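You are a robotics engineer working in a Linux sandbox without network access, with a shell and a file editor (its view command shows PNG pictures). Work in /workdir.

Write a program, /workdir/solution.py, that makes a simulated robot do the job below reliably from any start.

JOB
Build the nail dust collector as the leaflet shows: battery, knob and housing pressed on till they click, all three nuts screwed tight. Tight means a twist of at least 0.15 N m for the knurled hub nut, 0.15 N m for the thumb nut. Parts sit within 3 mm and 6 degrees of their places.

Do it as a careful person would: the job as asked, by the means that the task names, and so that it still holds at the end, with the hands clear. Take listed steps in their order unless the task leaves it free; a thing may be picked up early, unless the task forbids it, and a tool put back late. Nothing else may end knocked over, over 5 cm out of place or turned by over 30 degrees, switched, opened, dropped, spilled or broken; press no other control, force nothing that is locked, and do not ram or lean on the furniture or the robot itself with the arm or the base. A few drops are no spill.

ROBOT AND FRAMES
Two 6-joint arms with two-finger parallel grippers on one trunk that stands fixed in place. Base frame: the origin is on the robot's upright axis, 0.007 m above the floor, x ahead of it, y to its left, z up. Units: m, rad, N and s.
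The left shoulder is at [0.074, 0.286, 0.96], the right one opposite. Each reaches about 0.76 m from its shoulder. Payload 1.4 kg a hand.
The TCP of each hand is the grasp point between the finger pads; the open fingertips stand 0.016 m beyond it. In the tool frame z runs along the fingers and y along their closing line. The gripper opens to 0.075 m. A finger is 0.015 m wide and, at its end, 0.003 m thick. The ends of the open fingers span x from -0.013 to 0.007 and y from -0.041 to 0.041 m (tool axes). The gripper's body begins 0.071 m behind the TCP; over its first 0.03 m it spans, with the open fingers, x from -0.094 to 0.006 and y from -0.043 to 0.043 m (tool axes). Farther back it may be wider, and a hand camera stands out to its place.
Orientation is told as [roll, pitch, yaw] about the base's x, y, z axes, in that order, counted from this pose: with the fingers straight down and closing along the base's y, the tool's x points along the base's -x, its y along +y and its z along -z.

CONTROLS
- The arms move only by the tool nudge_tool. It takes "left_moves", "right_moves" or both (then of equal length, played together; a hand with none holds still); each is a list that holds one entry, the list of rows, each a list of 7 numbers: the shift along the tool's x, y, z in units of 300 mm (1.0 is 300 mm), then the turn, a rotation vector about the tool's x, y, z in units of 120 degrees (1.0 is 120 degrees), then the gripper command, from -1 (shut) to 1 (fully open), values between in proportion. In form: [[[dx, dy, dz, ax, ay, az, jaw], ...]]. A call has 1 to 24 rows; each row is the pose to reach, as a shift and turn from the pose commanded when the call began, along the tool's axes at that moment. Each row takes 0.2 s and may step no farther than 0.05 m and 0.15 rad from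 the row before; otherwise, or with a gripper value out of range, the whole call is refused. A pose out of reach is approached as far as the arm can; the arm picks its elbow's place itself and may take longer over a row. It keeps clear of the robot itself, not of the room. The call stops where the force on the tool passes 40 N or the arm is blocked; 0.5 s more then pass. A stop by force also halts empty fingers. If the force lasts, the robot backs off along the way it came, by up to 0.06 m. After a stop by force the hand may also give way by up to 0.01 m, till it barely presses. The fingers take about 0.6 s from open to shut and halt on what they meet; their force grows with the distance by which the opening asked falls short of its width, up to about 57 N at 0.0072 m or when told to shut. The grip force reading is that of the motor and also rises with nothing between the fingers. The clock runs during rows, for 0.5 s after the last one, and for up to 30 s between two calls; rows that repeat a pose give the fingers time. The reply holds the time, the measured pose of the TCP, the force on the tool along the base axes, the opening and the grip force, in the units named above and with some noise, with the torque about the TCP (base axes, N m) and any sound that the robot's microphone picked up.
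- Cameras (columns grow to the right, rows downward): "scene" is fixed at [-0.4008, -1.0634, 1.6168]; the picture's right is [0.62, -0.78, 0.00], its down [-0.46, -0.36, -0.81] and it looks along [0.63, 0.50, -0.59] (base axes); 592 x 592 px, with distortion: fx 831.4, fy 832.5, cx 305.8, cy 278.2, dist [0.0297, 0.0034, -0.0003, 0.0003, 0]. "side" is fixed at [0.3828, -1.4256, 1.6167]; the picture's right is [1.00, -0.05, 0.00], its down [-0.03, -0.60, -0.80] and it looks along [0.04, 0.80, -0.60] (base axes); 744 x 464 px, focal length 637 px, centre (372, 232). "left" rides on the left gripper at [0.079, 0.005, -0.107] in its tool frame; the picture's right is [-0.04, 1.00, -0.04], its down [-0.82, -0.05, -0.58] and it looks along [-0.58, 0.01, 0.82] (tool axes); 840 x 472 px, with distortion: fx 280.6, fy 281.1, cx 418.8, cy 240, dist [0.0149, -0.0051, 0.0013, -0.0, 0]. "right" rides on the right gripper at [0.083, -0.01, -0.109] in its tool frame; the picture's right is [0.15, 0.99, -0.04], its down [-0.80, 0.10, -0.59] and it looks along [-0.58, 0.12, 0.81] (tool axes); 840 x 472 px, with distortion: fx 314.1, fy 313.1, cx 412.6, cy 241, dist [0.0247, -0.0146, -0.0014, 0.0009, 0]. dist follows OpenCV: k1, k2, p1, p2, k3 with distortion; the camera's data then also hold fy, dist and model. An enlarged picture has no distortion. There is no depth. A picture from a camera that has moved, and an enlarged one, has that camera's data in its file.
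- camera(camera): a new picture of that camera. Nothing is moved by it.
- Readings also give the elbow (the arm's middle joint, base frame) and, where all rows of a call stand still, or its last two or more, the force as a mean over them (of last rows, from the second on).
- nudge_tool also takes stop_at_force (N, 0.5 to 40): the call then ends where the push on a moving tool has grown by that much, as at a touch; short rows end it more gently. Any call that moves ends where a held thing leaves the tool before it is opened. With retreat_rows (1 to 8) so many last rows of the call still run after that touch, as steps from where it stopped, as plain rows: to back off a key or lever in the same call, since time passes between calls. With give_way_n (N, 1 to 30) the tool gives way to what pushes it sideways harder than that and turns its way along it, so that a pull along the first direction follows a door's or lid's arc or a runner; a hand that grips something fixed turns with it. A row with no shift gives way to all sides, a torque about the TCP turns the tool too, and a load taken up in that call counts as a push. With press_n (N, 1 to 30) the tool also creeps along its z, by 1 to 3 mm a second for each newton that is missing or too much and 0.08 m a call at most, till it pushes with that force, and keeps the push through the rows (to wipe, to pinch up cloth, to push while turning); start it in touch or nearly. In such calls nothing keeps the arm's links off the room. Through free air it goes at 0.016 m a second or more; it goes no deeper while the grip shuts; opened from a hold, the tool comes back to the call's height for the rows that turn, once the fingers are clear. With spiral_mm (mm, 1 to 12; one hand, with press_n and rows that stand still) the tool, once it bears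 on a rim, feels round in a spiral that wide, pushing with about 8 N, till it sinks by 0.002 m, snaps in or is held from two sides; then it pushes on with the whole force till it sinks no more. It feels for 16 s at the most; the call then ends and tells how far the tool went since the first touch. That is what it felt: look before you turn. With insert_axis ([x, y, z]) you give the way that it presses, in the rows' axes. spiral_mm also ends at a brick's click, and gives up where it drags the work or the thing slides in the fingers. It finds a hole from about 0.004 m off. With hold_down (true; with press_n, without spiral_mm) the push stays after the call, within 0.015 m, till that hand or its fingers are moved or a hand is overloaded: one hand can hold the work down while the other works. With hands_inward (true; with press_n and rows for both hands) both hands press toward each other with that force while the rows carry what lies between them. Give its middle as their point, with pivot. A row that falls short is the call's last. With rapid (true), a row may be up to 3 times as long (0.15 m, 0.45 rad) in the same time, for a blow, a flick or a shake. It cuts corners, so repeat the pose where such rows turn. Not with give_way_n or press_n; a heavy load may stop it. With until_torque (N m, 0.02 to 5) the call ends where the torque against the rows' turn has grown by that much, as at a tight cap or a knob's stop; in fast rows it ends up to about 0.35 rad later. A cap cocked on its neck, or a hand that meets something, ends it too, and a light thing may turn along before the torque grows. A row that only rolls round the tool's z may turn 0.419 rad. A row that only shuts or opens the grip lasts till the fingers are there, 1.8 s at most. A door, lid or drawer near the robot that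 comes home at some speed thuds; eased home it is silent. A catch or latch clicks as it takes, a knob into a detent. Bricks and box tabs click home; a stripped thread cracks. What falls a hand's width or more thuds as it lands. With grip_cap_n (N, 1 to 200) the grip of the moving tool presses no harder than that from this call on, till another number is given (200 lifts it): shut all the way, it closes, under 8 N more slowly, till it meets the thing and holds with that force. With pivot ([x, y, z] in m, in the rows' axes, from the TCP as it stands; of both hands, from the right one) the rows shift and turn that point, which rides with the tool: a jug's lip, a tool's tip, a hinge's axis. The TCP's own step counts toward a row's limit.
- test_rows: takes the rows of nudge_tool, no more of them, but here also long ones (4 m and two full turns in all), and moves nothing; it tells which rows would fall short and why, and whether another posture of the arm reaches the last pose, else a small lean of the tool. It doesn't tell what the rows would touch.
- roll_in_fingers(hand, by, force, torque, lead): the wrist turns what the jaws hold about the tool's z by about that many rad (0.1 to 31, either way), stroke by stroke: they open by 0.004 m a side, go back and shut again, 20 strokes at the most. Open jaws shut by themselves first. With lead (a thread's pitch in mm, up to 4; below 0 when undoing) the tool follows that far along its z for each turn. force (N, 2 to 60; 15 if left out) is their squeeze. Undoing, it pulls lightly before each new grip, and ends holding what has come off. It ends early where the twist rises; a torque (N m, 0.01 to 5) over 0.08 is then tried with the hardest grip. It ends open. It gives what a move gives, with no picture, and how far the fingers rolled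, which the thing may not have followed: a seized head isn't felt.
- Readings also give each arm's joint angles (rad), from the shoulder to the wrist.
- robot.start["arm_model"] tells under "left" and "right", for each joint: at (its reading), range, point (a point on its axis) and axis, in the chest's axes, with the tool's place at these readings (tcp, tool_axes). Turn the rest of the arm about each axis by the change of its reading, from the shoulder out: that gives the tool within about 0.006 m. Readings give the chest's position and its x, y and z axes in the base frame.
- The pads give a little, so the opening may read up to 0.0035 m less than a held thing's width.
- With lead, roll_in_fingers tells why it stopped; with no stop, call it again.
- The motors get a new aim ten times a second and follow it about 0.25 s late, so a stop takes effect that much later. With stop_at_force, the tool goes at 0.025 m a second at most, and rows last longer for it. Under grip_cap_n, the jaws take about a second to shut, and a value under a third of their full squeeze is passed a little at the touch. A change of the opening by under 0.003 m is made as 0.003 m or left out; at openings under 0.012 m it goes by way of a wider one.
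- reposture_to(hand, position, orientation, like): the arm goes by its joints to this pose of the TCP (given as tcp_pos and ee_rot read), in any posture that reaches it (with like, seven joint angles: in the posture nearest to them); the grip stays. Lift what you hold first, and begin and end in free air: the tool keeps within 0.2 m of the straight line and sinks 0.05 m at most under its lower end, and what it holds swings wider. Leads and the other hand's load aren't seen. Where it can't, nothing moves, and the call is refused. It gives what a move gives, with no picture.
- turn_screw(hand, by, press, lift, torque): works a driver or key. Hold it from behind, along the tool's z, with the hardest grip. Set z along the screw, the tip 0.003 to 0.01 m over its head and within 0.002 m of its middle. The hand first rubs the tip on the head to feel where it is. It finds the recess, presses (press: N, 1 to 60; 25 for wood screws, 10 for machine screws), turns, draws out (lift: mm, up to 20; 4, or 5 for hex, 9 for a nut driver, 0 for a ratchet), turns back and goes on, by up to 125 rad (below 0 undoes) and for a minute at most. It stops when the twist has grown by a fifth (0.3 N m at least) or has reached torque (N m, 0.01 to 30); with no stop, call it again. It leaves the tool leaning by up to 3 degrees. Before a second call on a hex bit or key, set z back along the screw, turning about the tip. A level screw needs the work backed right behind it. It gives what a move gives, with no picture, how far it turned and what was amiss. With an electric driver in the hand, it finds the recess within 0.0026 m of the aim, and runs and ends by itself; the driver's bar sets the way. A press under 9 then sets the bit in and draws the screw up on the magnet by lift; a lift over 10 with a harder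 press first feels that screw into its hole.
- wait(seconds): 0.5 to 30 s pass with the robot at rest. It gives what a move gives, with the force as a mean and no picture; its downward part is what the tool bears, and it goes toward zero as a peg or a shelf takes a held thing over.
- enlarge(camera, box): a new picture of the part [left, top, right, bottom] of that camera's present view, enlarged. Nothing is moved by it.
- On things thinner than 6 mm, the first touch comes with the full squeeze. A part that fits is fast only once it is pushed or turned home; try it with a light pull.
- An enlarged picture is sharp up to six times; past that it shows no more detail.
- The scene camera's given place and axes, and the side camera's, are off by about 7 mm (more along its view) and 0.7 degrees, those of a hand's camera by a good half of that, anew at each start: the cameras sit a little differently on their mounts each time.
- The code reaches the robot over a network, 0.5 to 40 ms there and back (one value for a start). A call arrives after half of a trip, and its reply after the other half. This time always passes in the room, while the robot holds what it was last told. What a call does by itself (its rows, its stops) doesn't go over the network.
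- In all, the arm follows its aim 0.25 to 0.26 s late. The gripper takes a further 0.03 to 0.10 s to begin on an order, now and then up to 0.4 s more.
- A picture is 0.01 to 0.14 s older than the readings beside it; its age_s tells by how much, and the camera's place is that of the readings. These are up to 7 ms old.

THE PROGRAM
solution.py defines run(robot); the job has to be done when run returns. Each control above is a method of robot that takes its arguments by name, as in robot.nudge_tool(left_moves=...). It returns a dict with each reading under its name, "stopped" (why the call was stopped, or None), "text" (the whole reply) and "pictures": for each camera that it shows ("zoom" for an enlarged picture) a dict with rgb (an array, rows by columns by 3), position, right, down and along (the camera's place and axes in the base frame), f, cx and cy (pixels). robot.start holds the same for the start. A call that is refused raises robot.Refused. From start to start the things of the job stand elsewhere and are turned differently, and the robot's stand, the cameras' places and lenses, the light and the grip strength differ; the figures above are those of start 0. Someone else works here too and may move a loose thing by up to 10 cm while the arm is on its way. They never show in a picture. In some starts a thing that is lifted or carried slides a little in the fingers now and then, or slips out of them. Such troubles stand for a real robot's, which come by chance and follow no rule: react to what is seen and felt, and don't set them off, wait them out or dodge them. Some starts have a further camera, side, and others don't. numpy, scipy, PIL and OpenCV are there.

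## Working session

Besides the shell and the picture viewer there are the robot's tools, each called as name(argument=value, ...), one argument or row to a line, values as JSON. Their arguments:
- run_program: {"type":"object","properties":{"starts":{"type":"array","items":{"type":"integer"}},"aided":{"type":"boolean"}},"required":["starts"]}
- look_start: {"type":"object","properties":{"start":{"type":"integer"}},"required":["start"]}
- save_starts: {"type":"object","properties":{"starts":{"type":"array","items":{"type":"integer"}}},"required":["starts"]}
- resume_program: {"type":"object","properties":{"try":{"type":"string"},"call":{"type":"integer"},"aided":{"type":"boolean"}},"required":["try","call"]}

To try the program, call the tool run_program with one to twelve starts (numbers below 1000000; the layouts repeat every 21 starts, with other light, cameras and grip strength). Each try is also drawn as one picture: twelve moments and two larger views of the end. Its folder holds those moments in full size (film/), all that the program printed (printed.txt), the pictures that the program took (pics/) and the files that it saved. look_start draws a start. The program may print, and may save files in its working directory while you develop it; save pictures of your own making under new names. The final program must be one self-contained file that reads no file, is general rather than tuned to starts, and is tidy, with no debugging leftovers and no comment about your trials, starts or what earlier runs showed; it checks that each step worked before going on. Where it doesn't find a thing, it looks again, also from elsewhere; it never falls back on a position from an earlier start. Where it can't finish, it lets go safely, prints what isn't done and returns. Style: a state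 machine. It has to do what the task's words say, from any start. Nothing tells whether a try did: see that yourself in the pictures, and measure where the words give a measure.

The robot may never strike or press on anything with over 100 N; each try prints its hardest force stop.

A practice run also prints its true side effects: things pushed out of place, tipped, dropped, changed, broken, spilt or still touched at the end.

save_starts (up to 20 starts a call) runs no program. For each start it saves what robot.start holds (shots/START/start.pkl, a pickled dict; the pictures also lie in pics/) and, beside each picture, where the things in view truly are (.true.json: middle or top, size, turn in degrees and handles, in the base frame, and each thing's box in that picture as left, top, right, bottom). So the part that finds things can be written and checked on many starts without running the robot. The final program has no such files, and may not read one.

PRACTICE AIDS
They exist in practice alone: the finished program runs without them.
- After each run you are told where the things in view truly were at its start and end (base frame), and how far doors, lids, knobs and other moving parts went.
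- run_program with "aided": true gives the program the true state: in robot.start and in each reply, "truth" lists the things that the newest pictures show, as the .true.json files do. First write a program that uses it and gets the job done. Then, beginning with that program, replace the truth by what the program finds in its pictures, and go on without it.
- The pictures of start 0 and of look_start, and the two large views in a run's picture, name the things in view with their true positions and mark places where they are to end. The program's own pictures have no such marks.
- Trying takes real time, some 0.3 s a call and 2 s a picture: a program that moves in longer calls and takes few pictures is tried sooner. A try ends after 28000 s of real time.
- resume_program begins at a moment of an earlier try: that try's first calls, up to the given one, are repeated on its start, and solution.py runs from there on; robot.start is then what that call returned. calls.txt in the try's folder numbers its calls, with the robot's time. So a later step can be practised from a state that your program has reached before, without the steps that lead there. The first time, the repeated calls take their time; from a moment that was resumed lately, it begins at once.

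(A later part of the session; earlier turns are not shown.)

```bash
cd /workdir && cat src/50_kit.py src/55_world.py
```

```text
# ---------------------------------------------------------------- the parts, how they are held and where they go

ROUND = 24


class Kind:
    """turns: how often it looks the same in a full turn. grips: (point in mm, width in mm, yaws in degrees)."""

    def __init__(self, name, shape, colour, turns, grips, count=1, flips=False):
        self.name, self.shape, self.colour, self.turns, self.count = name, shape, colour, turns, count
        self.grips = [(np.array(point) * MM, width * MM, yaw * DEG) for point, width, yaws in grips for yaw in yaws]
        self.flip = pose(2 * shape.middle, rot_x(math.pi)) if flips else None
        self.small = shape.extent < 0.04

    def attitudes(self):
        """The ways in which it may lie about."""
        step = (30 if self.turns == ROUND else 10 if self.small else 6) * DEG
        if not self.grips:
            return [rot_z(yaw * DEG) for yaw in range(-120, -59, 3)]
        ways = [(np.eye(3), self.turns)]
        if self.turns == ROUND:
            ways += [(rot_y(90 * DEG), 1 if self.flip is None else 2), (rot_y(35 * DEG), 1)]
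        elif self.small:
            ways += [(rot_y(90 * DEG), 1), (rot_x(90 * DEG), 1)]
        return [rot_z(yaw) @ R for R, turns in ways for yaw in np.arange(0, 2 * math.pi / turns - 1e-6, step)]


CHASSIS = Kind("chassis", chassis_shape(), GREY, 1, [((68, y, 22), 54, (90, 270)) for y in (-40, 0, 40)])
KNOB = Kind("knob", knob_shape(), PINK, ROUND, [((0, 0, 9.5), 22, [0])])
BATTERY = Kind("battery", battery_shape(), GREEN, 2, [((0, 0, 29), 46, [0]), ((0, 0, 29), 34, [90])])
DAMPER = Kind("damper", ring_shape(7, 11, BLUE), BLUE, ROUND, [((0, 0, 8.5), 14, [0])], 4, True)
MOTOR = Kind("motor", motor_shape(), BLACK, 4, [((0, 0, 12.5), 34, range(0, 90, 15))])
IMPELLER = Kind("impeller", impeller_shape(), GREEN, 6, [((0, 0, 17.5), 32, range(0, 60, 15))])
HUB_NUT = Kind("hub nut", ring_shape(10.8, 12, BRASS), BRASS, ROUND, [((0, 0, 9.5), 22, [0])], 1, True)
HOUSING = Kind("housing", housing_shape(), GREY, 2, [((60, y, 69.5), 4, (90, 270)) for y in (0, -30, 30)]
               + [((x, 60, 69.5), 4, (0, 180)) for x in (-32, 32)])
FILTER = Kind("filter", filter_shape(), BLACK, 2, [((35, 0, 18), 3, (90, 270)), ((35, 0, 18), 32, (0, 180))])
GRILLE = Kind("grille", grille_shape(), PINK, 2, [((0, 0, 12.5), 12, [90]), ((0, 0, 12.5), 60, [0])])
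THUMB_NUT = Kind("thumb nut", ring_shape(11.3, 13, BLACK), BLACK, ROUND, [((0, 0, 9.5), 23, [0])], 2, True)
LEAFLET = Kind("leaflet", leaflet_shape(), PAPER, 1, [])
KIT = [IMPELLER, GRILLE, FILTER, MOTOR, CHASSIS, LEAFLET, HOUSING, BATTERY, KNOB, HUB_NUT, DAMPER, THUMB_NUT]


def turned(T, count):
    return [T @ pose(R=rot_z(2 * math.pi * k / count)) for k in range(count)]


class Thing(Frame):
    def __init__(self, belief, kind):
        super().__init__(belief, None, np.eye(4), np.zeros(6))
        self.kind, self.name, self.shape = kind, kind.name, kind.shape
        self.known, self.seat, self.scaled = False, None, kind is not LEAFLET

    @property
    def scale(self):
        return self.belief.scale if self.scaled else 1.0

    @property
    def middle(self):
        return apply(self.T, self.shape.middle * self.scale)

    def corners(self, T=None):
        return apply(self.T if T is None else T, self.shape.corners * self.scale)

    def body(self, T=None):
        return self.shape, self.scale, self.T if T is None else T


class Board(Frame):
    THICKNESS = 8 * MM
    known = True

    def __init__(self, belief, side):
        super().__init__(belief, None, np.eye(4), np.zeros(6))
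        self.half, self.shape = side / 2, Shape(15)
        self.shape.box(span(self.half / MM), span(self.half / MM), (0, self.THICKNESS / MM), SLATE)
        self.shape.done()

    def lay(self, table, landmark, local):
        """Puts it on the table, as well known as the landmark beside it."""
        self.put(landmark, table.T @ local, spread((2, 2, 30), (10, 10, 1)))
        self.attach(table)
        self.pin(local, spread((1e4, 1e4, 0.1), (0.02, 0.02, 1e3)))

    def body(self):
        return self.shape, 1.0, self.T


class Seat:
    """Where a part goes on its host (mm), how far it slides in (mm), and how it is made fast."""

    def __init__(self, kind, host, place, depth, fixing=None, turns=None):
        self.kind, self.host, self.fixing = kind, host, fixing
        self.place, self.depth, self.turns = np.array(place) * MM, depth * MM, turns or kind.turns
        self.thing = None

    def pose(self, above=0.0):
        return self.host.T @ pose(self.place * self.host.belief.scale + UP * above)

    @property
    def mouth(self):
        return self.depth * self.host.belief.scale

    def nearest(self, T, above=0.0):
        """The pose over this seat that is the least turned from T."""
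        own = self.pose(above)
        yaw = heading((inv(own) @ T)[:3, 0])
        return own @ pose(R=rot_z(yaw if self.turns == ROUND else yaw - wrap(yaw, 2 * math.pi / self.turns)))

    def misfit(self, thing):
        """How far a thing is beside and above this seat, and how far it is turned from it."""
        d = inv(self.nearest(thing.T)) @ thing.T
        return norm(d[:2, 3]), d[2, 3], norm(rot_log(d[:3, :3]))


def leaflet_steps(chassis, motor, housing):
    posts = [(FAN_X + x, y, PLATE_TOP) for x in span(POST) for y in span(POST)]
    return [Seat(KNOB, chassis, (*KNOB_SHAFT, 34), 10, "press"),
            Seat(BATTERY, chassis, (*BAY, BAY_FLOOR), POD_TOP - BAY_FLOOR, "press"),
            *[Seat(DAMPER, chassis, post, 22) for post in posts],
            Seat(MOTOR, chassis, (FAN_X, 0, 23), 11),
            Seat(IMPELLER, motor, (0, 0, 18), 29, turns=ROUND),
            Seat(HUB_NUT, motor, (0, 0, 36), 11, "screw"),
            Seat(HOUSING, chassis, (FAN_X, 0, PLATE_TOP), 8, "press"),
            Seat(FILTER, housing, (0, 0, 62), 10),
            Seat(GRILLE, housing, (0, 0, 72), 18),
            *[Seat(THUMB_NUT, housing, (0, y, 76), 14, "screw") for y in span(STUD_Y)]]


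# ---------------------------------------------------------------- the robot and the table

class World:
    FIT_ERROR = spread((0.12, 0.12, 0.5), 0.25)

    def __init__(self, robot):
        self.robot, self.belief = robot, Belief()
        self.left, self.right = self.arms = [Arm(robot, self.belief, side) for side in ("left", "right")]
        self.fixed = [Camera(self.belief, name, robot.start["pictures"][name])
                      for name in ("scene", "side") if name in robot.start["pictures"]]
        self.table = Frame(self.belief, None, pose((0, 0, self.right.base[2] - 0.22)), spread((0, 0, 15), 0))
        self.things = [Thing(self.belief, kind) for kind in KIT for _ in range(kind.count)]
        self.boards, self.brink = [], None

    def all(self, kind):
        return [thing for thing in self.things if thing.kind is kind]

    def bodies(self, but=()):
        """What stands on the table."""
        return [thing.body() for thing in self.things + self.boards if thing.known and thing not in but]

    def rest(self, thing):
        """Takes it that a thing lies on the table or on a board."""
        thing.attach(self.table)
        T = thing.local
        foot = thing.corners(T)[:, 2].min()
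        level = pose(T[:3, 3] + UP * (Board.THICKNESS / 2 - foot), rot_exp(np.cross(T[:3, 2], UP)) @ T[:3, :3])
        sway = 1e3 if lean(T) > 12 * DEG else 2.0
        thing.pin(level, spread((1e4, 1e4, 4), (sway, sway, 1e3)))

    def occluders(self, camera, but=()):
        hands = [(hand_shape(round(arm.width / MM), arm.camera is not camera), 1.0, arm.T) for arm in self.arms]
        back = inv(camera.T)
        return [(shape, scale, back @ T) for shape, scale, T in self.bodies(but) + hands]

    def snap(self, camera, points, margin):
        """An enlarged picture of the points with a margin (m) round them, or None if they are out of view."""
        points, whole = apply(inv(camera.T), points), camera.whole
        points = points[points[:, 2] > 0.03]
        if not len(points):
            return None
        uv, pad = whole.project(points), whole.f * margin / points[:, 2:]
        low, high = np.maximum((uv - pad).min(0), 0), np.minimum((uv + pad).max(0), whole.size)
        if np.any(high - low < 4):
            return None
        half = whole.size * min(1.0, max(np.max((high - low) / whole.size), 1 / 6)) / 2
        middle = np.clip((low + high) / 2, half, whole.size - half)
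        return self.picture(camera, [*(middle - half), *(middle + half)])

    def picture(self, camera, box=None):
        box = np.rint(box or [0, 0, *camera.whole.size]).astype(int).tolist()
        picture = self.robot.enlarge(camera=camera.name, box=box)["pictures"]["zoom"]
        if camera.parent:
            camera.parent.note(camera_pose(picture) @ inv(camera.given))
        return View(picture)

    def expect(self, camera, frame):
        """A frame's believed pose in a camera's frame, how that hangs on the state, and its covariance."""
        expected, H = frame.seen_from(camera), frame.jacobian_from(camera)
        if frame.scaled:
            H[:3, self.belief.states[0]] -= expected[:3, 3]
        return expected, H, H @ self.belief.P @ H.T + np.diag(spread(0.5, 0.4) ** 2)

    def accept(self, camera, frame, fit):
        _, H, _ = self.expect(camera, frame)
        before, ray = self.belief.scale, unit(fit.T[:3, 3])
        axes = twice(rot_exp(np.cross(UP, ray)))
        error = self.FIT_ERROR * np.repeat([max(1.0, norm(fit.T[:3, 3]) / 0.2), 1.0], 3)
        soften = np.linalg.inv(np.eye(6) + fit.information @ axes @ np.diag(error ** 2) @ axes.T)

        def residual():
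            size = self.belief.scale / before if frame.scaled else 1.0
            return gap(pose(fit.T[:3, 3] * size, fit.T[:3, :3]), frame.seen_from(camera))

        self.belief.update(H, soften @ fit.information, residual, soften @ fit.pull)

    def match(self, view, shape, scale, expected, covariance, others):
        """The best fit of a shape near where it is expected."""
        middle = apply(expected, shape.middle * scale)
        L, across = lever(middle - expected[:3, 3]), np.eye(3) - np.outer(unit(middle), unit(middle))
        radius = 3 * math.sqrt(np.linalg.eigvalsh(across @ (L @ covariance @ L.T)[:3, :3] @ across)[-1])
        fits = [Fit(view, shape, scale, expected, expected, covariance, others,
                    min(30.0, max(8.0, min(radius, 3 * MM) * view.f / middle[2])))]
        if fits[0].score < 0.8 or radius > 4 * MM:
            swing = 2.5 * math.sqrt(expected[:3, 2] @ covariance[3:, 3:] @ expected[:3, 2])
            count = 0 if shape.extent < 0.02 else min(3, int(swing / (4 * DEG) + 0.5))
            poses = [expected @ pose(R=rot_z(k * 4 * DEG)) for k in range(-count, count + 1)]
            fits += [Fit(view, shape, scale, start, expected, covariance, others, reach)
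                     for _, start, reach in search(view, shape, scale, poses, radius + 3 * MM, others, 2)]
        for fit in fits:
            d = gap(fit.T, expected)
            fit.surprise = d @ np.linalg.solve(covariance, d)
        return max(fits, key=lambda fit: fit.score - 0.002 * fit.surprise)

    def sight(self, camera, view, thing):
        expected, _, covariance = self.expect(camera, thing)
        if apply(expected, thing.shape.middle)[2] < 0.03:
            return False
        fit = self.match(view, thing.shape, thing.scale, expected, covariance, self.occluders(camera, [thing]))
        thing.fit = fit
        if fit.score < 0.5 or (fit.share < 0.12 and fit.count < 60) or fit.surprise > 60:
            return False
        self.accept(camera, thing, fit)
        return True

    def look(self, camera, things, focus=None, margin=0.015):
        """Takes one picture and learns from it where the things are. Gives those that it shows as expected."""
        if focus is None:
            focus = np.vstack([thing.corners() for thing in things])
        view = self.snap(camera, focus, margin)
        return [thing for thing in things if view and self.sight(camera, view, thing)]

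    def find_fingers(self, arm):
        """Learns how a hand's camera sits from where it sees the fingers."""
        shape = hand_shape(round(arm.width / MM, 1), False, True)
        view = self.snap(arm.camera, apply(arm.T, shape.corners[shape.corners[:, 2] > -0.02]), 0.02)
        expected, _, covariance = self.expect(arm.camera, arm)
        fit = self.match(view, shape, 1.0, expected, covariance, [])
        arm.fit = fit
        if fit.score > 0.5:
            self.accept(arm.camera, arm, fit)
        return fit.score > 0.5
```

```bash
cd /workdir && cat src/57_scout.py src/60_plan.py
```

```text
# ---------------------------------------------------------------- finding things

class Scout:
    """Searches whole pictures for the things whose places are not known, and maps the table."""
    CELL = 2 * MM
    GROUND = np.stack(np.meshgrid(np.arange(0.1, 0.9, CELL), np.arange(-0.9, 0.6, CELL), 0.0, indexing="ij"), -1)[:, :, 0]

    def __init__(self, world):
        self.world = world

    def overhead(self, camera, view, height):
        """A view laid onto a plane over the table: the cells' places and colours, and which show nothing known."""
        bare = np.ones(view.rgb.shape[:2], np.uint8)
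        for shape, scale, T in self.world.occluders(camera, self.world.boards):
            for *_, corners in shape.solids:
                corners = apply(T, corners * MM * scale)
                if corners[:, 2].min() > 0.02:
                    cv2.fillConvexPoly(bare, cv2.convexHull(np.rint(view.project(corners)).astype(np.int32)), 0)
        places = self.GROUND + UP * (self.world.table.T[2, 3] + height)
        uv = view.project(apply(inv(camera.T), places)).astype(np.float32)
        return places, view.colours(uv, 0.7), cv2.remap(cv2.erode(bare, np.ones((5, 5))), uv, None, cv2.INTER_NEAREST) > 0

    def clues(self, camera, view, kind):
        """Places where the view shows a blot of a kind's colour and size, the likeliest first."""
        places, colours, bare = self.overhead(camera, view, kind.shape.middle[2] + Board.THICKNESS / 2)
        suits = likeness(colours, kind.colour)[0] * bare
        if not kind.small:
            light = np.log(colours.mean(-1) + 12)
            suits *= ramp(cv2.morphologyEx(light, cv2.MORPH_GRADIENT, np.ones((3, 3))), 0.05, 0.2)
        size = kind.shape.extent / self.CELL
        stride = max(1, int(size / 5))
        blots = cv2.blur(cv2.blur(suits, (int(0.7 * size) | 1,) * 2), (int(0.7 * size) | 1,) * 2)[::stride, ::stride]
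        peaks = np.argwhere((blots == ndimage.maximum_filter(blots, 7)) & (blots > 0.03))
        ring = np.array([rot_z(a)[:2, 0] for a in np.arange(12) * math.pi / 6]) * 1.6 * size / stride
        around = ndimage.map_coordinates(blots, (peaks[:, None] + ring).transpose(2, 0, 1), order=1, mode="nearest")
        strength = blots[tuple(peaks.T)] - np.sort(around, 1)[:, -3 if kind.small else -5]
        found = []
        for k in np.argsort(-strength):
            place = places[tuple(peaks[k] * stride)]
            if (strength[k] > (0.1 if kind.small else 0.02) and all(norm(place - p) > kind.shape.extent / 2 for p in found)
                    and min(norm((place - arm.base)[:2]) for arm in self.world.arms) < 0.8 + kind.shape.extent):
                found.append(place)
        return found[:kind.count + 4]

    def guesses(self, camera, view, thing, place, radius, best=1):
        """The poses near a place, in the camera's frame, that suit a view best."""
        back = inv(camera.T)
        depths = (1.0,) if sum(other.known for other in self.world.things) > 1 else (1.0, 0.93, 1.07)
        poses = [pose(apply(back, place) * depth, back[:3, :3] @ R) @ pose(-thing.shape.middle * thing.scale)
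                 for depth in depths for R in thing.kind.attitudes()]
        return search(view, thing.shape, thing.scale, poses, radius, self.others(camera, thing), best)

    def others(self, camera, thing):
        return self.world.occluders(camera, self.world.boards + [thing])

    def examine(self, camera, thing, place, radius=0.012):
        """Takes a close picture of a place, and enters the thing if it is there."""
        world, shape, others = self.world, thing.shape, self.others(camera, thing)
        view = world.snap(camera, place[None], 1.3 * shape.extent + radius)

        def fitted(T, reach):
            return Fit(view, shape, thing.scale, T, T, np.diag(spread(20, 6) ** 2), others, reach)

        guesses = self.guesses(camera, view, thing, place, radius, 7 if thing.kind.small else 3) if view else []
        fits = [fitted(T, reach) for _, T, reach in guesses]
        if thing.kind.turns == 2 and not thing.kind.small:
            fits += [fitted(turned(fit.T, 4)[1], 8.0) for fit in fits]
        self.fit = fit = max(fits, key=lambda fit: fit.score * min(1.0, fit.share / 0.8), default=None)
        if fit is None or fit.score < 0.52 or fit.share < 0.6:
            return False
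        thing.put(camera, camera.T @ fit.T, spread(50, 10))
        world.accept(camera, thing, fit)
        world.rest(thing)
        thing.known = True
        return True

    def leads(self, views, thing):
        """Cameras and places that are worth a close picture, the most promising first."""
        clues = [(rank, camera, place) for camera, view in views.items()
                 for rank, place in enumerate(self.clues(camera, view, thing.kind))]
        doubtful = []
        for _, camera, place in sorted(clues, key=lambda clue: clue[0] + 2 * norm(clue[2] - clue[1].T[:3, 3])):
            if self.vacant(place, thing):
                for score, T, _ in self.guesses(camera, views[camera], thing, place, 0.6 * thing.shape.extent):
                    lead = camera, apply(camera.T @ T, thing.shape.middle * thing.scale)
                    self.score = score
                    if score > (0.62 if thing.kind.small else 0.45):
                        yield lead
                    elif score > 0.25:
                        doubtful.append((score, lead))
        for self.score, lead in sorted(doubtful, key=lambda item: -item[0])[:thing.kind.count + 2]:
            if self.vacant(lead[1], thing):
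                yield lead

    def vacant(self, place, thing):
        return all(norm((other.middle - place)[:2]) > 1.2 * thing.shape.extent for other in self.world.all(thing.kind) if other.known)

    def scan(self, cameras):
        world = self.world
        views = {camera: world.picture(camera) for camera in cameras}
        for kind in sorted(KIT, key=lambda kind: not all(thing.known for thing in world.all(kind))):
            missing = [thing for thing in world.all(kind) if not thing.known]
            for camera, place in self.leads(views, missing[0]) if missing else ():
                if self.examine(camera, missing[-1], place) and missing.pop() and not missing:
                    break
            if not kind.small and not missing:
                for camera, view in views.items():
                    world.sight(camera, view, world.all(kind)[0])
        return views

    def votes(self, views):
        """For each cell, how many views show board there, how many the table top and how many something else."""
        middles = np.array([thing.middle for thing in self.world.things if thing.known and thing.scaled])
        among = np.zeros(self.GROUND.shape[:2], np.uint8)
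        cv2.fillConvexPoly(among, cv2.convexHull(((middles - self.GROUND[0, 0]) / self.CELL)[:, 1::-1].astype(np.int32)), 1)
        votes = np.zeros((3, *among.shape), np.float32)
        for camera, view in views.items():
            _, colours, bare = self.overhead(camera, view, Board.THICKNESS)
            r, g, b = np.moveaxis(np.log(colours + 12), -1, 0)
            shade = np.stack([r - b, g - (r + b) / 2, 0.3 * g], -1)
            samples = shade[bare & (among > 0)]
            if len(samples) > 5000:
                samples = samples[np.argsort(samples[:, 0])]
                cool, warm = np.median(samples[:len(samples) // 3], 0), np.median(samples[-len(samples) // 5:], 0)
                board, top = (np.linalg.norm(shade - c, axis=-1) < norm(warm - cool) / 2 for c in (cool, warm))
                votes += np.array([board, top, ~board & ~top]) * bare * (1.0 if camera.parent else 0.5)
        return votes

    def map_table(self, views):
        """Enters the two boards and the table's near edge."""
        world, (board, top, other) = self.world, self.votes(views)
        cells = self.GROUND[..., :2]
        evidence = board - top - 0.3 * other

        def square(p, points):
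            local = np.abs((points - p[:2]) @ rot_z(p[2] * 7)[:2, :2])
            return ramp(p[3] / 2 - np.maximum(local[..., 0], local[..., 1]), -self.CELL, self.CELL)

        for _ in range(2):
            start = cells.reshape(-1, 2)[cv2.blur(evidence, (int(0.27 / self.CELL),) * 2).argmax()]
            near = np.linalg.norm(cells - start, axis=-1) < 0.26
            points, values, p = cells[near], evidence[near], np.array([*start, 0.0, 0.29])
            for _ in range(2):
                p = optimize.minimize(lambda p: -values @ square(p, points) + ((p[3] - 0.29) / MM) ** 2 / 5, p, method="Nelder-Mead",
                                      options=dict(initial_simplex=p + 0.015 * np.eye(5, 4), xatol=2e-4, fatol=3)).x
            world.boards.append(Board(world.belief, p[3]))
            landmark = min((thing for thing in world.things if thing.known and not thing.kind.small),
                           key=lambda thing: norm(thing.middle[:2] - p[:2]))
            world.boards[-1].lay(world.table, landmark, pose((*p[:2], 0), rot_z(p[2] * 7)))
            evidence = evidence - 9 * square(p, cells)
        within = np.abs(cells[..., 1] - np.mean([b.T[1, 3] for b in world.boards])) < 0.5
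        values, edges = (top + 0.3 * board - 0.6 * other)[within], []
        for yaw in np.arange(-25, 25, 0.5) * DEG:
            normal = rot_z(yaw)[:2, 0]
            before = np.cumsum(np.bincount((cells[within] @ normal / self.CELL).clip(0, 250).astype(int), values))[:250]
            edges.append((before.min(), before.argmin() * self.CELL, normal))
        world.brink = min(edges, key=lambda edge: edge[0])[1:]


# ---------------------------------------------------------------- choosing grips and paths

PICK_GAP, RELEASE_GAP = 16 * MM, 9 * MM
TILTS = np.array([0, 7, -7, 14, -14, 21, -21, 28, -28, 35, -35, 41, -41, 46, 50]) * DEG


class Hold:
    """The hand's pose in a thing's frame, and the thing's width between the fingers."""

    def __init__(self, thing, grip, tilt, aside=0.0):
        point, width, yaw = grip
        R = hand_axes(yaw, tilt)
        tips = np.array([(x, 0, z) for z, *ends, _, _ in FINGER[:2] for x in ends]) * MM - PINCH
        lift = -np.min(tips @ R[2]) - tips[0, 2]
        self.G = pose(point * thing.belief.scale + rot_z(yaw) @ (aside, 0, lift) - R @ PINCH, R)
        self.width, self.tilt = width * thing.belief.scale, tilt


class Planner:
    def __init__(self, world):
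        self.world = world

    def clearance(self, moving, bodies, limit):
        for body in moving:
            shape, scale, T = body
            limit = min(limit, apply(T, shape.corners * scale)[:, 2].min() - self.world.table.T[2, 3])
            for other in bodies:
                limit = separation(body, other, limit)
        return limit

    @staticmethod
    def strain(arm, T, rise=0.0):
        """How awkward a tool pose is for the arm; infinite if it cannot get there and rise from there."""
        outward = unit((T[:3, 3] - arm.base) * (1, 1, 0)) * 4 * MM
        qs = [inverse(arm.base, shifted(T, outward + UP * dz), -0.1) for dz in (0.0, rise)]
        if any(q is None or leeway(q - arm.faults[:6]) < 0.02 for q in qs):
            return math.inf
        tilt = math.acos(min(1.0, -T[2, 2]))
        return ((tilt / (25 * DEG)) ** 2 + (T[2, 1] / 0.25) ** 2 + 0.15 * qs[0][5] ** 2
                + (max(0.0, 1.0 - qs[1][2]) / 0.5) ** 2 + (max(0.0, 0.2 - min(map(leeway, qs))) / 0.15) ** 2)

    def crowding(self, T, opening, bodies):
        room = self.clearance([(hand_shape(round(opening / MM)), 1.0, raised(T, 5 * MM))], bodies, 6 * MM)
        return math.inf if room < 2 * MM else ((6 * MM - room) / (3 * MM)) ** 2

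    def best(self, arm, thing, hold, poses, spare, rise, bound):
        """Of the thing's poses the one that is handled best with this hold, and its cost."""
        bodies, found = self.world.bodies([thing]), None
        for cost, X in sorted(((self.strain(arm, X @ hold.G, rise), X) for X in poses), key=lambda item: item[0]):
            if cost >= bound:
                break
            cost += self.crowding(X @ hold.G, hold.width + spare, bodies + [thing.body(X)])
            if cost < bound:
                bound, found = cost, X
        return (math.inf, None) if found is None else (bound, found)

    def direct(self, arm, thing, seat):
        """The best way from where a thing is into its seat: cost, hold, the thing's pose there and here."""
        plan = (math.inf, None, None, None)
        for tilt, grip in itertools.product(TILTS, thing.kind.grips):
            hold = Hold(thing, grip, tilt)
            take, source = self.best(arm, thing, hold, turned(thing.T, thing.kind.turns), PICK_GAP, 0.04, plan[0])
            if source is not None:
                put, goal = self.best(arm, thing, hold, turned(seat.pose(), seat.turns), RELEASE_GAP,
                                      seat.mouth + 0.02, plan[0] - take)
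                if goal is not None:
                    plan = (take + put, hold, source, goal)
        return plan

    @staticmethod
    def lifted(arm, q, height):
        T = forward(arm.base, q)[0]
        if height <= T[2, 3]:
            return q
        straight = inverse(arm.base, raised(T, height - T[2, 3]), 0.02)
        if straight is not None:
            return straight
        for _ in range(3):
            p = forward(arm.base, q)[0][:3, 3]
            q = q - np.eye(6)[1] * (height - p[2]) / norm((p - arm.base)[:2])
        return q

    def path(self, arm, T, opening):
        """Postures that lead to a tool pose over whatever is in the way, no higher than needed."""
        ends, bodies = [arm.true_q, inverse(arm.base, T, None)], self.world.bodies([arm.load])

        def room(H):
            load = [arm.load.body(H @ arm.load.local)] if arm.load else []
            return self.clearance([(hand_shape(round(opening / MM)), 1.0, H)] + load, bodies, 0.02)

        needed = [min(0.008, room(arm.T) - 4 * MM), 0.016, min(0.008, room(T) - 4 * MM)]
        for height in min(arm.T[2, 3], T[2, 3]) + np.arange(0, 0.32, 0.015):
            stops = [ends[0], *(self.lifted(arm, q, height) for q in ends), ends[1]]
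            legs = [[] if a is b else joint_line(arm, a, b) for a, b in zip(stops, stops[1:])]
            if all(room(H) >= least for first, leg, least in zip(stops, legs, needed)
                   for H in dense([forward(arm.base, q)[0] for q in [first] + leg], 0.02)):
                return sum(legs, [])
        raise Setback(f"the {arm.side} arm has no clear path")


def joint_line(arm, a, b):
    poses = [forward(arm.base, q)[0] for q in np.linspace(a, b, 7)]
    steps = [gap(A, B) for A, B in zip(poses, poses[1:])]
    count = int(6 * max(max(norm(d[:3]) / 0.042, norm(d[3:]) / 0.135) for d in steps)) + 1
    return list(np.linspace(a, b, count + 1)[1:])
```

```bash
cd /workdir && cat exp/dev.py exp/seed.py exp/p3.py exp/s1.py; cat b ts
```

```text
import pickle, sys, traceback, time as _time
np.set_printoptions(precision=1, suppress=True, linewidth=220)
class Recorder:
    def __init__(s, robot):
        s._r = robot; s.start = robot.start; s.Refused = robot.Refused; s.truth = robot.start.get('truth')
        s._f = open('log.pkl', 'wb'); s._save('start', {}, robot.start); s.n = 0; s.real = 0; s.pics = 0; s.t = 0; s.last = robot.start
        global REC, OUT; REC = s; OUT = open('my.txt', 'w')
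    def _save(s, name, kw, r):
        d = dict(r); d['pictures'] = {k: {a: b for a, b in v.items() if a != 'rgb'} for k, v in r['pictures'].items()}
        pickle.dump((name, kw, d), s._f); s._f.flush()
    def __getattr__(s, name):
        def f(**kw):
            t = _time.time(); s.n += 1
            r = getattr(s._r, name)(**kw); s.real += _time.time() - t; s._save(name, kw, r); s.pics += len(r['pictures'])
            if r.get('truth'): s.truth = r['truth']
            if 'time' in r:
                s.t = r['time']; s.last = r
                opts = {k: v for k, v in kw.items() if k[-5:] not in ('moves', '_axis', 'pivot')}
                extra = {k: v for k, v in r.items() if k not in s.start and k != 'truth' and not any(x in k for x in ('mean force', 'joints allow', 'stops so', 'stopped'))}
                if opts or r['stopped'] or extra: say('   CALL', name, opts, '|', r['stopped'], extra)
            return r
        return f
def say(*a):
    print(f'[{REC.n} p{REC.pics} {REC.t:.0f}s]', *a, file=OUT, flush=True)
TRUE = {'collector chassis': CHASSIS, 'fan housing': HOUSING, 'pleated filter': FILTER, 'top grille': GRILLE, 'fan motor': MOTOR, 'impeller': IMPELLER, 'battery pack': BATTERY, 'speed knob': KNOB, 'fan damper': DAMPER, 'knurled hub nut': HUB_NUT, 'thumb nut': THUMB_NUT}
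def truth_of(thing):
    c = [t for t in (REC.truth or []) if TRUE.get(t['name']) is thing.kind]
    return min(c, key=lambda t: norm(np.array(t['centre']) - thing.middle)) if c else None
_sight = World.sight
def sight(self, camera, view, thing):
    ref = camera.parent or camera; before = thing.seen_from(ref); ok = _sight(self, camera, view, thing); f = thing.fit; t = truth_of(thing)
    say('    sight', camera.name, thing.name, 'ok' if ok else 'NO', '%.2f sh %.2f su %.0f' % (f.score, f.share, f.surprise), gap(thing.seen_from(ref), before) * 1e3,
        f"err {(thing.middle - t['centre']) * 1e3} {t['tilt']}" if t else '')
    pickle.dump((REC.pics, thing.name, self.belief.scale, f.T, f.score, ok), FITS); FITS.flush()
    return ok
World.sight = sight
FITS = open('fits.pkl', 'wb')

import os
START = int(os.getcwd().split('start')[-1]) if 'start' in os.getcwd() else 0
def seed(w):
    ch = [t for t in REC.truth if 'chassis' in t['name']][0]
    w.table.local[2, 3] = ch['foot_top_z'][0]; w.belief.P[w.table.states[2], w.table.states[2]] = .003 ** 2
    w.belief.scale = ch['size'][0] / .2; w.belief.P[0, 0] = .01 ** 2
    for t in REC.truth:
        k = TRUE.get(t['name'])
        if not k:
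            if 'board' in t['name']:
                s = Shape(20); s.box(span(t['size'][0] * 500), span(t['size'][1] * 500), (0, t['size'][2] * 1e3), SLATE)
                w.fixtures.append((s.done(), pose([*t['centre'][:2], 0], rot_z(t['yaw'] * DEG))))
            continue
        th = [x for x in w.all(k) if not x.known][0]; R = rot_z(t['yaw'] * DEG)
        if t['tilt'] > 60: R = R @ rot_y(math.pi / 2)
        th.put(w.table, pose(np.array(t['centre']) - R @ k.shape.middle * w.belief.scale, R), spread((4, 4, 0), (0, 0, 1)) if k is CHASSIS else spread(4, 2)); th.known = True
def focus(w, arm, thing):
    return np.vstack([apply(thing.T, thing.shape.corners * w.belief.scale)])
def level(thing):
    thing.pin(pose(thing.local[:3, 3], rot_z(heading(thing.local[:3, 0]))), spread(1e3, (.3, .3, 1e3)))
def gf(arm): return REC.last[arm.side + '_grip_force']
def tq(arm): return np.array(REC.last[arm.side + '_ft_torque'])
SQ = []

import os
START = int(os.getcwd().split('start')[-1]) if 'start' in os.getcwd() else 0
def seed(w):
    ch = [t for t in REC.truth if 'chassis' in t['name']][0]
    w.table.local[2, 3] = ch['foot_top_z'][0]; w.belief.P[w.table.states[2], w.table.states[2]] = .003 ** 2
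    w.belief.scale = ch['size'][0] / .2; w.belief.P[0, 0] = .01 ** 2
    for t in REC.truth:
        k = TRUE.get(t['name'])
        if not k:
            if 'board' in t['name']:
                s = Shape(20); s.box(span(t['size'][0] * 500), span(t['size'][1] * 500), (0, t['size'][2] * 1e3), SLATE)
                w.fixtures.append((s.done(), pose([*t['centre'][:2], 0], rot_z(t['yaw'] * DEG))))
            continue
        th = [x for x in w.all(k) if not x.known][0]; R = rot_z(t['yaw'] * DEG)
        if t['tilt'] > 60: R = R @ rot_y(math.pi / 2)
        th.put(w.table, pose(np.array(t['centre']) - R @ k.shape.middle * w.belief.scale, R), spread((4, 4, 0), (0, 0, 1)) if k is CHASSIS else spread(4, 2)); th.known = True
def focus(w, arm, thing):
    return np.vstack([apply(thing.T, thing.shape.corners * w.belief.scale)])
def level(thing):
    thing.pin(pose(thing.local[:3, 3], rot_z(heading(thing.local[:3, 0]))), spread(1e3, (.3, .3, 1e3)))
def gf(arm): return REC.last[arm.side + '_grip_force']
def tq(arm): return np.array(REC.last[arm.side + '_ft_torque'])
SQ = []
def pick(w, pl, arm, thing, hold, source):
    V = inv(thing.T) @ source
    goal = lambda dz: raised(thing.T @ V @ hold.G, dz)
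    op = hold.width + PICK_GAP
    top = apply(thing.T, thing.shape.corners * w.belief.scale)[:, 2].max() - goal(0)[2, 3] + .016
    arm.follow(pl.path(arm, goal(top + .03), op), op)
    for dz in (top + .005, .003, 0):
        if not w.look(arm.camera, [thing], margin=.02): raise Setback('lost')
        if thing.shape.extent < .03: level(thing)
        arm.go(goal(dz)); say('approach', gap(arm.T, goal(dz)) * 1e3, arm.force)
    w.look(arm.camera, [thing], margin=.02); say('at', gap(arm.T, goal(0)) * 1e3)
    if thing.kind is DAMPER:
        if not SQ:
            for sq in (0, .5, 1, 1.5, 2, 3):
                arm.jaws(hold.width - sq * MM); a = arm.width; arm.jaws(hold.width - sq * MM); w.snap(arm.camera, focus(w, arm, thing), .005)
                say('squeeze', sq, round(hold.width * 1e3, 2), a, arm.width, gf(arm)); arm.jaws(.02)
        SQ.append([1.2, .8, 1.6, 1.0][len(SQ) % 4]); arm.play([arm.aim] * 3, hold.width - SQ[-1] * MM)
    else: arm.jaws(0)
    say('width', arm.width, hold.width, gf(arm), SQ[-1:])
    thing.local = thing.local @ V; thing.attach(arm); arm.load = thing
    thing.loosen(spread((.5, 4, .3), (4, 1, 4)), PINCH); thing.pin(inv(hold.G), spread((1e3, .3, 1e3), (1, 1e3, 1)) if thing.kind.turns != ROUND else spread((1e3, .3, 1e3), 1e3)); w.look(arm.camera, [thing], margin=.02)
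    arm.rise(.03); thing.loosen(spread(.3, 1), PINCH); w.look(arm.camera, [thing], margin=.02); say('in hand', gap(thing.local, inv(hold.G)) * 1e3, arm.width)
def servo(w, arm, thing, seat, above, refs, n, tol, off=(0, 0, 0)):
    for k in range(n):
        thing.loosen(spread(.05, .05), PINCH)
        w.look(arm.camera, refs + [thing], focus(w, arm, thing), .04)
        X = shifted(seat.nearest(thing.T, above), np.array(off)); e = gap(X, thing.T); say('servo', e * 1e3, arm.force)
        if norm(e[:2]) < tol and abs(e[2]) < .002 and norm(e[3:]) * thing.shape.extent < 2 * tol: return
        arm.play([nudged(arm.aim, gap(X @ inv(thing.local), arm.T) * (1 if norm(e[:3]) > .003 else .7))] * 3)
def rel(w, arm, thing, seat, refs, tag):
    thing.loosen(spread(1, 1), PINCH if arm.load else None); refs[0].loosen(spread((1, 1, 0), (0, 0, 1)))
    w.look(arm.camera, refs + [thing], focus(w, arm, thing), .04)
    a, b = truth_of(thing), truth_of(refs[0]); m = seat.misfit(thing)
    if not a or not b: return say(tag, 'misfit', np.array(m) * 1e3, a)
    say(tag, 'misfit', np.array(m) * 1e3, 'true rel', rot_z(-b['yaw'] * DEG) @ (np.array(a['centre']) - b['centre']) / w.belief.scale * 1e3, round((a['foot_top_z'][0] - b['foot_top_z'][0]) * 1e3 / w.belief.scale, 1), a['yaw'], a['tilt'], 'ch', b['centre'], b['yaw'], 'F', arm.force, 'M', tq(arm).tolist(), 'lag', gap(arm.aim, arm.reading) * 1e3, arm.width)
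def two_finger(w, pl, arm, thing, seat, refs):
    c = []
    for X in turned(thing.T, 4):
        for yaw in (45, 225):
            for tilt in (0, .2, .4, -.2, -.4):
                R = hand_axes(yaw * DEG, tilt); m = 60 * MM * w.belief.scale - .0385 / math.sqrt(2)
                H = X @ pose(np.array([m, m, .072 * w.belief.scale]) - R @ (.002, 0, .0162), R); c.append((pl.strain(arm, H, .02), H))
    H = min(c, key=lambda x: x[0])[1]; G = inv(thing.T) @ H
    arm.follow(pl.path(arm, raised(H, .02), .075), .075)
    for dz in (.006, .004):
        w.look(arm.camera, refs + [thing]); arm.go(raised(thing.T @ G, dz))
    for k in range(14):
        r = arm.rise(-.003, .001); rel(w, arm, thing, seat, refs, 'two')
        if r.get('heard') or arm.force[2] > 31 or r['stopped']: break
    arm.rise(.003 * k + .01); rel(w, arm, thing, seat, refs, 'after two')
    return r.get('heard')
def pry(w, arm, thing, seat, refs):
    inward = unit((thing.middle - arm.T[:3, 3]) * (1, 1, 0)); n = arm.T[:3, 1] * np.sign(arm.T[:3, 1] @ inward); axis = np.cross(UP, n); start = arm.aim; c = thing.T[:3, 3]
    slope, rate = {33: (.25, 1.5), 54: (.8, 0), 75: (.55, 0), 40: (.25, 1.5), 61: (.55, 0)}[START]
    c = c - arm.T[:3, 3] + arm.reading[:3, 3]; grip = apply(arm.reading, (0, 0, 0))
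    for k in range(16):
        F = unit(UP - slope * n) * min(32, 6 + 3 * k); want = np.r_[F, np.cross(c - arm.reading[:3, 3], F)]
        T, p, ax = forward(arm.base, arm.q); J = np.vstack([np.cross(ax, T[:3, 3] - p).T, ax.T])
        dq = -J.T @ (want - np.r_[arm.force, tq(arm)]) / np.array([400, 400, 400, 30, 20, 20]) * .8
        d = J @ dq; d = d / max(1, norm(d[:3]) / .008); d[3:] += axis * rate * DEG
        r = arm.step(d, .002); w.snap(arm.camera, focus(w, arm, thing), 0); t = truth_of(thing); ch = truth_of(refs[0])
        say('pry', k, 'd', d * 1e3, 'F', arm.force, 'M', tq(arm).tolist(), 'Mc', (tq(arm) + np.cross(arm.reading[:3, 3] - c, arm.force)).round(2).tolist(), arm.width, t['centre'], t['foot_top_z'], t['tilt'], ch['centre'], gap(arm.reading, start) * 1e3)
        if r.get('heard') or r['stopped']: break
    arm.play(dense([arm.aim, start], .005)); return True
def strokes(w, pl, arm, thing, seat, refs):
    def hand(yaw, tilt, dz=0):
        h = Hold(thing, (np.array([0, 0, .0085]), .02, 0), tilt); return pose(seat.pose(seat.misfit(thing)[1] + dz)[:3, 3], rot_z(yaw)) @ h.G
    rad = heading(thing.middle - arm.base); best = []
    for tilt in TILTS[:11]:
        run_ = []
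        for y in np.arange(2.0, -2.01, -.1):
            H = hand(rad + y, tilt); ok = pl.strain(arm, H) < 1e3 and pl.crowding(H, .032, w.bodies([thing])) < 1e3
            run_ = run_ + [rad + y] if ok else []
            if len(run_) > len(best): best, bt = run_, tilt
    say('stroke', len(best), bt / DEG); y0, y1 = best[0], best[-1]; op = .033; pitch = .002
    arm.follow(pl.path(arm, hand(y0, bt, .02), op), op)
    for k in range(14):
        for j in range(2):
            thing.loosen(spread((.3, .3, 2), .3)); rel(w, arm, thing, seat, refs, f'before {k}'); arm.go(hand(y0, bt))
        z0 = seat.misfit(thing)[1]; arm.jaws(0); say('shut', arm.width, arm.force, tq(arm).tolist())
        n = 1 if z0 > .003 else 6
        for j in range(n):
            a = y0 + (y1 - y0) * j / n; b = y0 + (y1 - y0) * (j + 1) / n
            try: arm.follow([inverse(arm.base, hand(y, bt, -.002 + (y - y0) / 6.28 * pitch), None) for y in np.linspace(a, b, int(abs(a - b) / .14) + 2)[1:]])
            except Setback as e: say(e); break
            w.snap(arm.camera, focus(w, arm, thing), .06); t = truth_of(thing); c = truth_of(refs[0])
            say('  turn', round((b - y0) / DEG), 'F', arm.force, 'M', tq(arm).tolist(), 'lag', gap(arm.aim, arm.reading) * 1e3, t and (t['yaw'], t['centre'], t['tilt']), c and (c['yaw'], c['centre']), arm.width)
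            if abs(tq(arm)[2]) > .5: break
        big = abs(tq(arm)[2]) > .2
        arm.jaws(op); refs[0].loosen(spread((3, 3, 0), (0, 0, 5))); thing.loosen(spread((.3, .3, 2), .3)); rel(w, arm, thing, seat, refs, f'after {k}')
        if big and z0 < .003: break
        arm.follow([inverse(arm.base, hand(y, bt, .002), None) for y in np.linspace(b, y0, int(abs(y0 - b) / .14) + 2)[1:]])
    arm.rise(.03); rel(w, arm, thing, seat, refs, 'end')
def upright(w, pl, arm, thing):
    d = unit((thing.middle - arm.base) * [1, 1, 0]); arm.follow(pl.path(arm, pose(thing.middle - d * .02 + UP * .08, hand_axes(heading(d), .3)), .075), .075)
    v = w.snap(arm.camera, focus(w, arm, thing), .02); C = inv(arm.camera.T); s = w.belief.scale
    Ps = [C @ pose(thing.middle - R @ thing.shape.middle * s, R) for R in (rot_z(a * DEG) @ rot_y(math.pi / 2) for a in range(0, 360, 8))]
    sc, T, _ = search(v, thing.shape, s, Ps, .015, w.occluders(arm.camera, [thing]))[0]; thing.put(w.table, arm.camera.T @ T, spread(4, 4)); w.sight(arm.camera, v, thing)
    say('cap heading', heading(thing.T[:3, 2]) / DEG, 'radial', heading(d) / DEG, truth_of(thing))
    plans = []
    for tilt in (45, -45, 42, -42, 48, -48):
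        h = Hold(thing, (np.array([0, 0, .022]), .046, 0), tilt * DEG)
        a, src = pl.best(arm, thing, h, turned(thing.T, 2), PICK_GAP, .04, 99)
        spot = pose([*thing.middle[:2], thing.middle[2] - .017 * s]); b, dst = pl.best(arm, thing, h, turned(spot, 24), RELEASE_GAP, .04, 99); say(tilt, a, b); plans.append((a + b, h, src, dst))
    c, h, src, dst = min(plans, key=lambda p: p[0]); pick(w, pl, arm, thing, h, src)
    arm.follow(pl.path(arm, raised(dst, .015) @ inv(thing.local), arm.width)); thing.loosen(spread(.3, 2), PINCH); w.look(arm.camera, [thing])
    arm.rise(-.025, .002, stop_at_force=5); say('set down', arm.force, gap(thing.T, dst) * 1e3); arm.jaws(h.width + .015); thing.attach(w.table); arm.load = None
    arm.rise(.05); thing.loosen(spread(3, 3)); w.look(arm.camera, [thing])
def stats(w, pl, arm):
    rng = np.random.default_rng(0); H = pose([.5, -.3, .9], hand_axes(.3, .2)); arm.follow(pl.path(arm, H, .075)); A = arm.aim
    for name, f in dict(one=[1], dwell3=[1] * 3, dwell6=[1] * 6, dwell12=[1] * 12, ramp4=[.25, .5, .75, 1], ramp8=list(np.linspace(0, 1, 9)[1:])).items():
        for size in (1, 4):
            E = []
            for k in range(14):
                d = gap(shifted(A, rng.normal(size=3) * size * MM), arm.aim); arm.play([nudged(arm.aim, d * t) for t in f]); a = arm.reading
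                arm.play([arm.aim]); E.append([*gap(arm.aim, a)[:3], *gap(arm.aim, arm.reading)[:3], *gap(arm.reading, a)[:3]])
            say(name, size, 'mean', (np.mean(E, 0) * 1e3).round(2).tolist(), 'sd', (np.std(E, 0) * 1e3).round(2).tolist())
def run(robot):
    robot = Recorder(robot); w = World(robot); pl = Planner(w); seed(w); arm = w.right
    ch, mo, ho = [w.all(k)[0] for k in (CHASSIS, MOTOR, HOUSING)]; seats = leaflet_steps(ch, mo, ho)
    w.left.follow(pl.path(w.left, pose([.3, .4, 1], hand_axes(0, .3)), .075))
    d = unit((ch.middle - arm.base) * [1, 1, 0])
    for k, (r, z, y) in enumerate([(.1, .16, -.7), (.06, .11, .7), (.1, .13, 0)]):
        arm.follow(pl.path(arm, pose(ch.middle - d * r + UP * z, hand_axes(heading(d) + y, .3)), .075)); w.find_fingers(arm); w.look(arm.camera, [ch])
    if START == 29: return stats(w, pl, arm)
    todo = [9, 11] if START in (96, 82) else [9]
    if START != 54: HOUSING.grips = [(np.array([58, y, 50]) * MM, 8 * MM, a * DEG) for y in (0, -12, 12) for a in (90, 270)]
    for seat in [seats[i] for i in todo]:
        kind = seat.kind
        try:
            if seat.host is not ch and not seat.host.seat: continue
            if kind is BATTERY: upright(w, pl, arm, w.all(kind)[0])
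            t0 = _time.time(); plans = [(pl.direct(arm, th, seat), th) for th in w.all(kind) if th.known and not th.seat]
            (cost, hold, source, goal), thing = min(plans, key=lambda p: p[0][0])
            say('=====', kind.name, cost, hold and hold.tilt / DEG, _time.time() - t0)
            if hold is None: continue
            pick(w, pl, arm, thing, hold, source)
            refs = [ch] + ([seat.host] if seat.host is not ch else []) + (w.all(GRILLE) if kind is THUMB_NUT else [])
            say('carry'); arm.follow(pl.path(arm, raised(goal, seat.mouth + .02) @ inv(thing.local), arm.width))
            servo(w, arm, thing, seat, seat.mouth + .003, refs, 9, .0004)
            for k in range(12):
                h = seat.misfit(thing)[1]
                if arm.force[2] > 6 or h < .001: break
                arm.rise(-min(h + .001, .003 if h > seat.mouth - .003 else .008), .001); rel(w, arm, thing, seat, refs, 'down')
            heard = None
            if kind is HOUSING: heard = START in (96, 82) or pry(w, arm, thing, seat, refs)
            if kind in (BATTERY, GRILLE):
                if seat.misfit(thing)[1] > seat.mouth - .003:
                    r = arm.play([arm.aim] * 2, press_n=10, spiral_mm=3, insert_axis=(-arm.T[2, :3]).tolist()); arm.aim = arm.reading; rel(w, arm, thing, seat, refs, 'spiral')
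                for k in range(14):
                    r = arm.rise(-.0025, .001); rel(w, arm, thing, seat, refs, 'pressed')
                    if r.get('heard') or arm.force[2] > 30: break
            for k in range(10):
                if arm.force[2] < 4: break
                arm.rise(.003); say('ease', arm.force, gap(arm.aim, arm.reading) * 1e3)
            arm.jaws(hold.width + RELEASE_GAP); thing.attach(seat.host); arm.load = None; thing.seat = seat
            arm.rise(seat.mouth + .01); thing.loosen(spread((1, 1, 4), 2)); rel(w, arm, thing, seat, refs, 'left')
            if kind is HOUSING and not heard: two_finger(w, pl, arm, thing, seat, refs)
            if seat.fixing == 'screw': strokes(w, pl, arm, thing, seat, refs)
        except Exception:
            say(traceback.format_exc())
            if arm.load: arm.jaws(.05); arm.load.attach(w.table); arm.load = None
            arm.rise(.04)

def tiles(robot, cam, n):
    W, H = cam.whole.size
    robot.enlarge(camera=cam.name, box=[0, 0, int(W), int(H)])
    for j in range(n):
        for i in range(n):
            robot.enlarge(camera=cam.name, box=[int(W * i / n), int(H * j / n), int(math.ceil(W * (i + 1) / n)), int(math.ceil(H * (j + 1) / n))])
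def spot(arm, swing, r, z, tilt):
    a = swing * DEG * arm.sign
    return pose(arm.base + rot_z(a) @ (r, 0, z), hand_axes(a, tilt * DEG))
def run(robot):
    robot = Recorder(robot); w = World(robot); pl = Planner(w)
    for arm, swing, r, z, tilt in [(w.right, -25, .28, .1, 15), (w.left, 45, .3, .1, 15), (w.left, 15, .28, .1, 15), (w.left, 8, .18, .08, 15), (w.right, 10, .26, .1, 15), (w.right, 45, .3, .1, 15), (w.right, -30, .18, .08, 15)]:
        arm.follow(joint_line(arm, arm.true_q, inverse(arm.base, spot(arm, swing, r, z, tilt))), .075); arm.play([arm.aim] * 2)
        say('pose', arm.side, swing, arm.q * 10, gap(arm.aim, arm.reading) * 1e3, arm.force)
        tiles(robot, arm.camera, 3 if r > .2 else 0)
    for cam in w.fixed: tiles(robot, cam, 3)
    if START % 21 in (18, 11, 12):
        REC.truth = list({(t['name'], tuple(t['centre'])): t for t in robot.start['truth']}.values()); seed(w); arm = w.right; ch = w.all(CHASSIS)[0]; c = []
        for g in CHASSIS.grips:
            for tilt in TILTS:
                h = Hold(ch, g, tilt); c.append((pl.best(arm, ch, h, [ch.T], PICK_GAP, .04, 99)[0], h))
        cost, h = min(c, key=lambda x: x[0]); say('drag', cost, h.tilt); w.find_fingers(arm)
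        arm.follow(pl.path(arm, raised(ch.T @ h.G, .08), .07), .07)
        for dz in (.04, .02, 0): w.look(arm.camera, [ch]); arm.go(raised(ch.T @ h.G, dz))
        arm.jaws(0); d = -ch.T[:3, 1]
        def tell(tag): w.snap(arm.camera, focus(w, arm, ch), 0); t = truth_of(ch); say('lift', tag, arm.force, tq(arm).tolist(), gap(arm.aim, arm.reading) * 1e3, t and (t['centre'], t['tilt'], t['yaw'], t['foot_top_z']))
        tell('shut')
        for k in range(4): arm.rise(.015); tell('up')
        arm.step(np.r_[d * .02, 0, 0, 0], .01); tell('over')
        for k in range(5): arm.rise(-.013); tell('down')
        arm.jaws(.07); arm.rise(.05); tell('end')
#!/bin/bash
cd /workdir; cat src/*.py "$@" > solution.py; python3 -m py_compile solution.py; cat src/*.py > tools/lib.py; date
cd /workdir; ./b >/dev/null; export OMP_NUM_THREADS=1; (python tools/tscan.py a $(seq 105 115) > /tmp/a.txt 2>&1 &  python tools/tscan.py b $(seq 116 125) >/tmp/b.txt 2>&1; wait); cat /tmp/a.txt /tmp/b.txt; python tools/sscan.py
```

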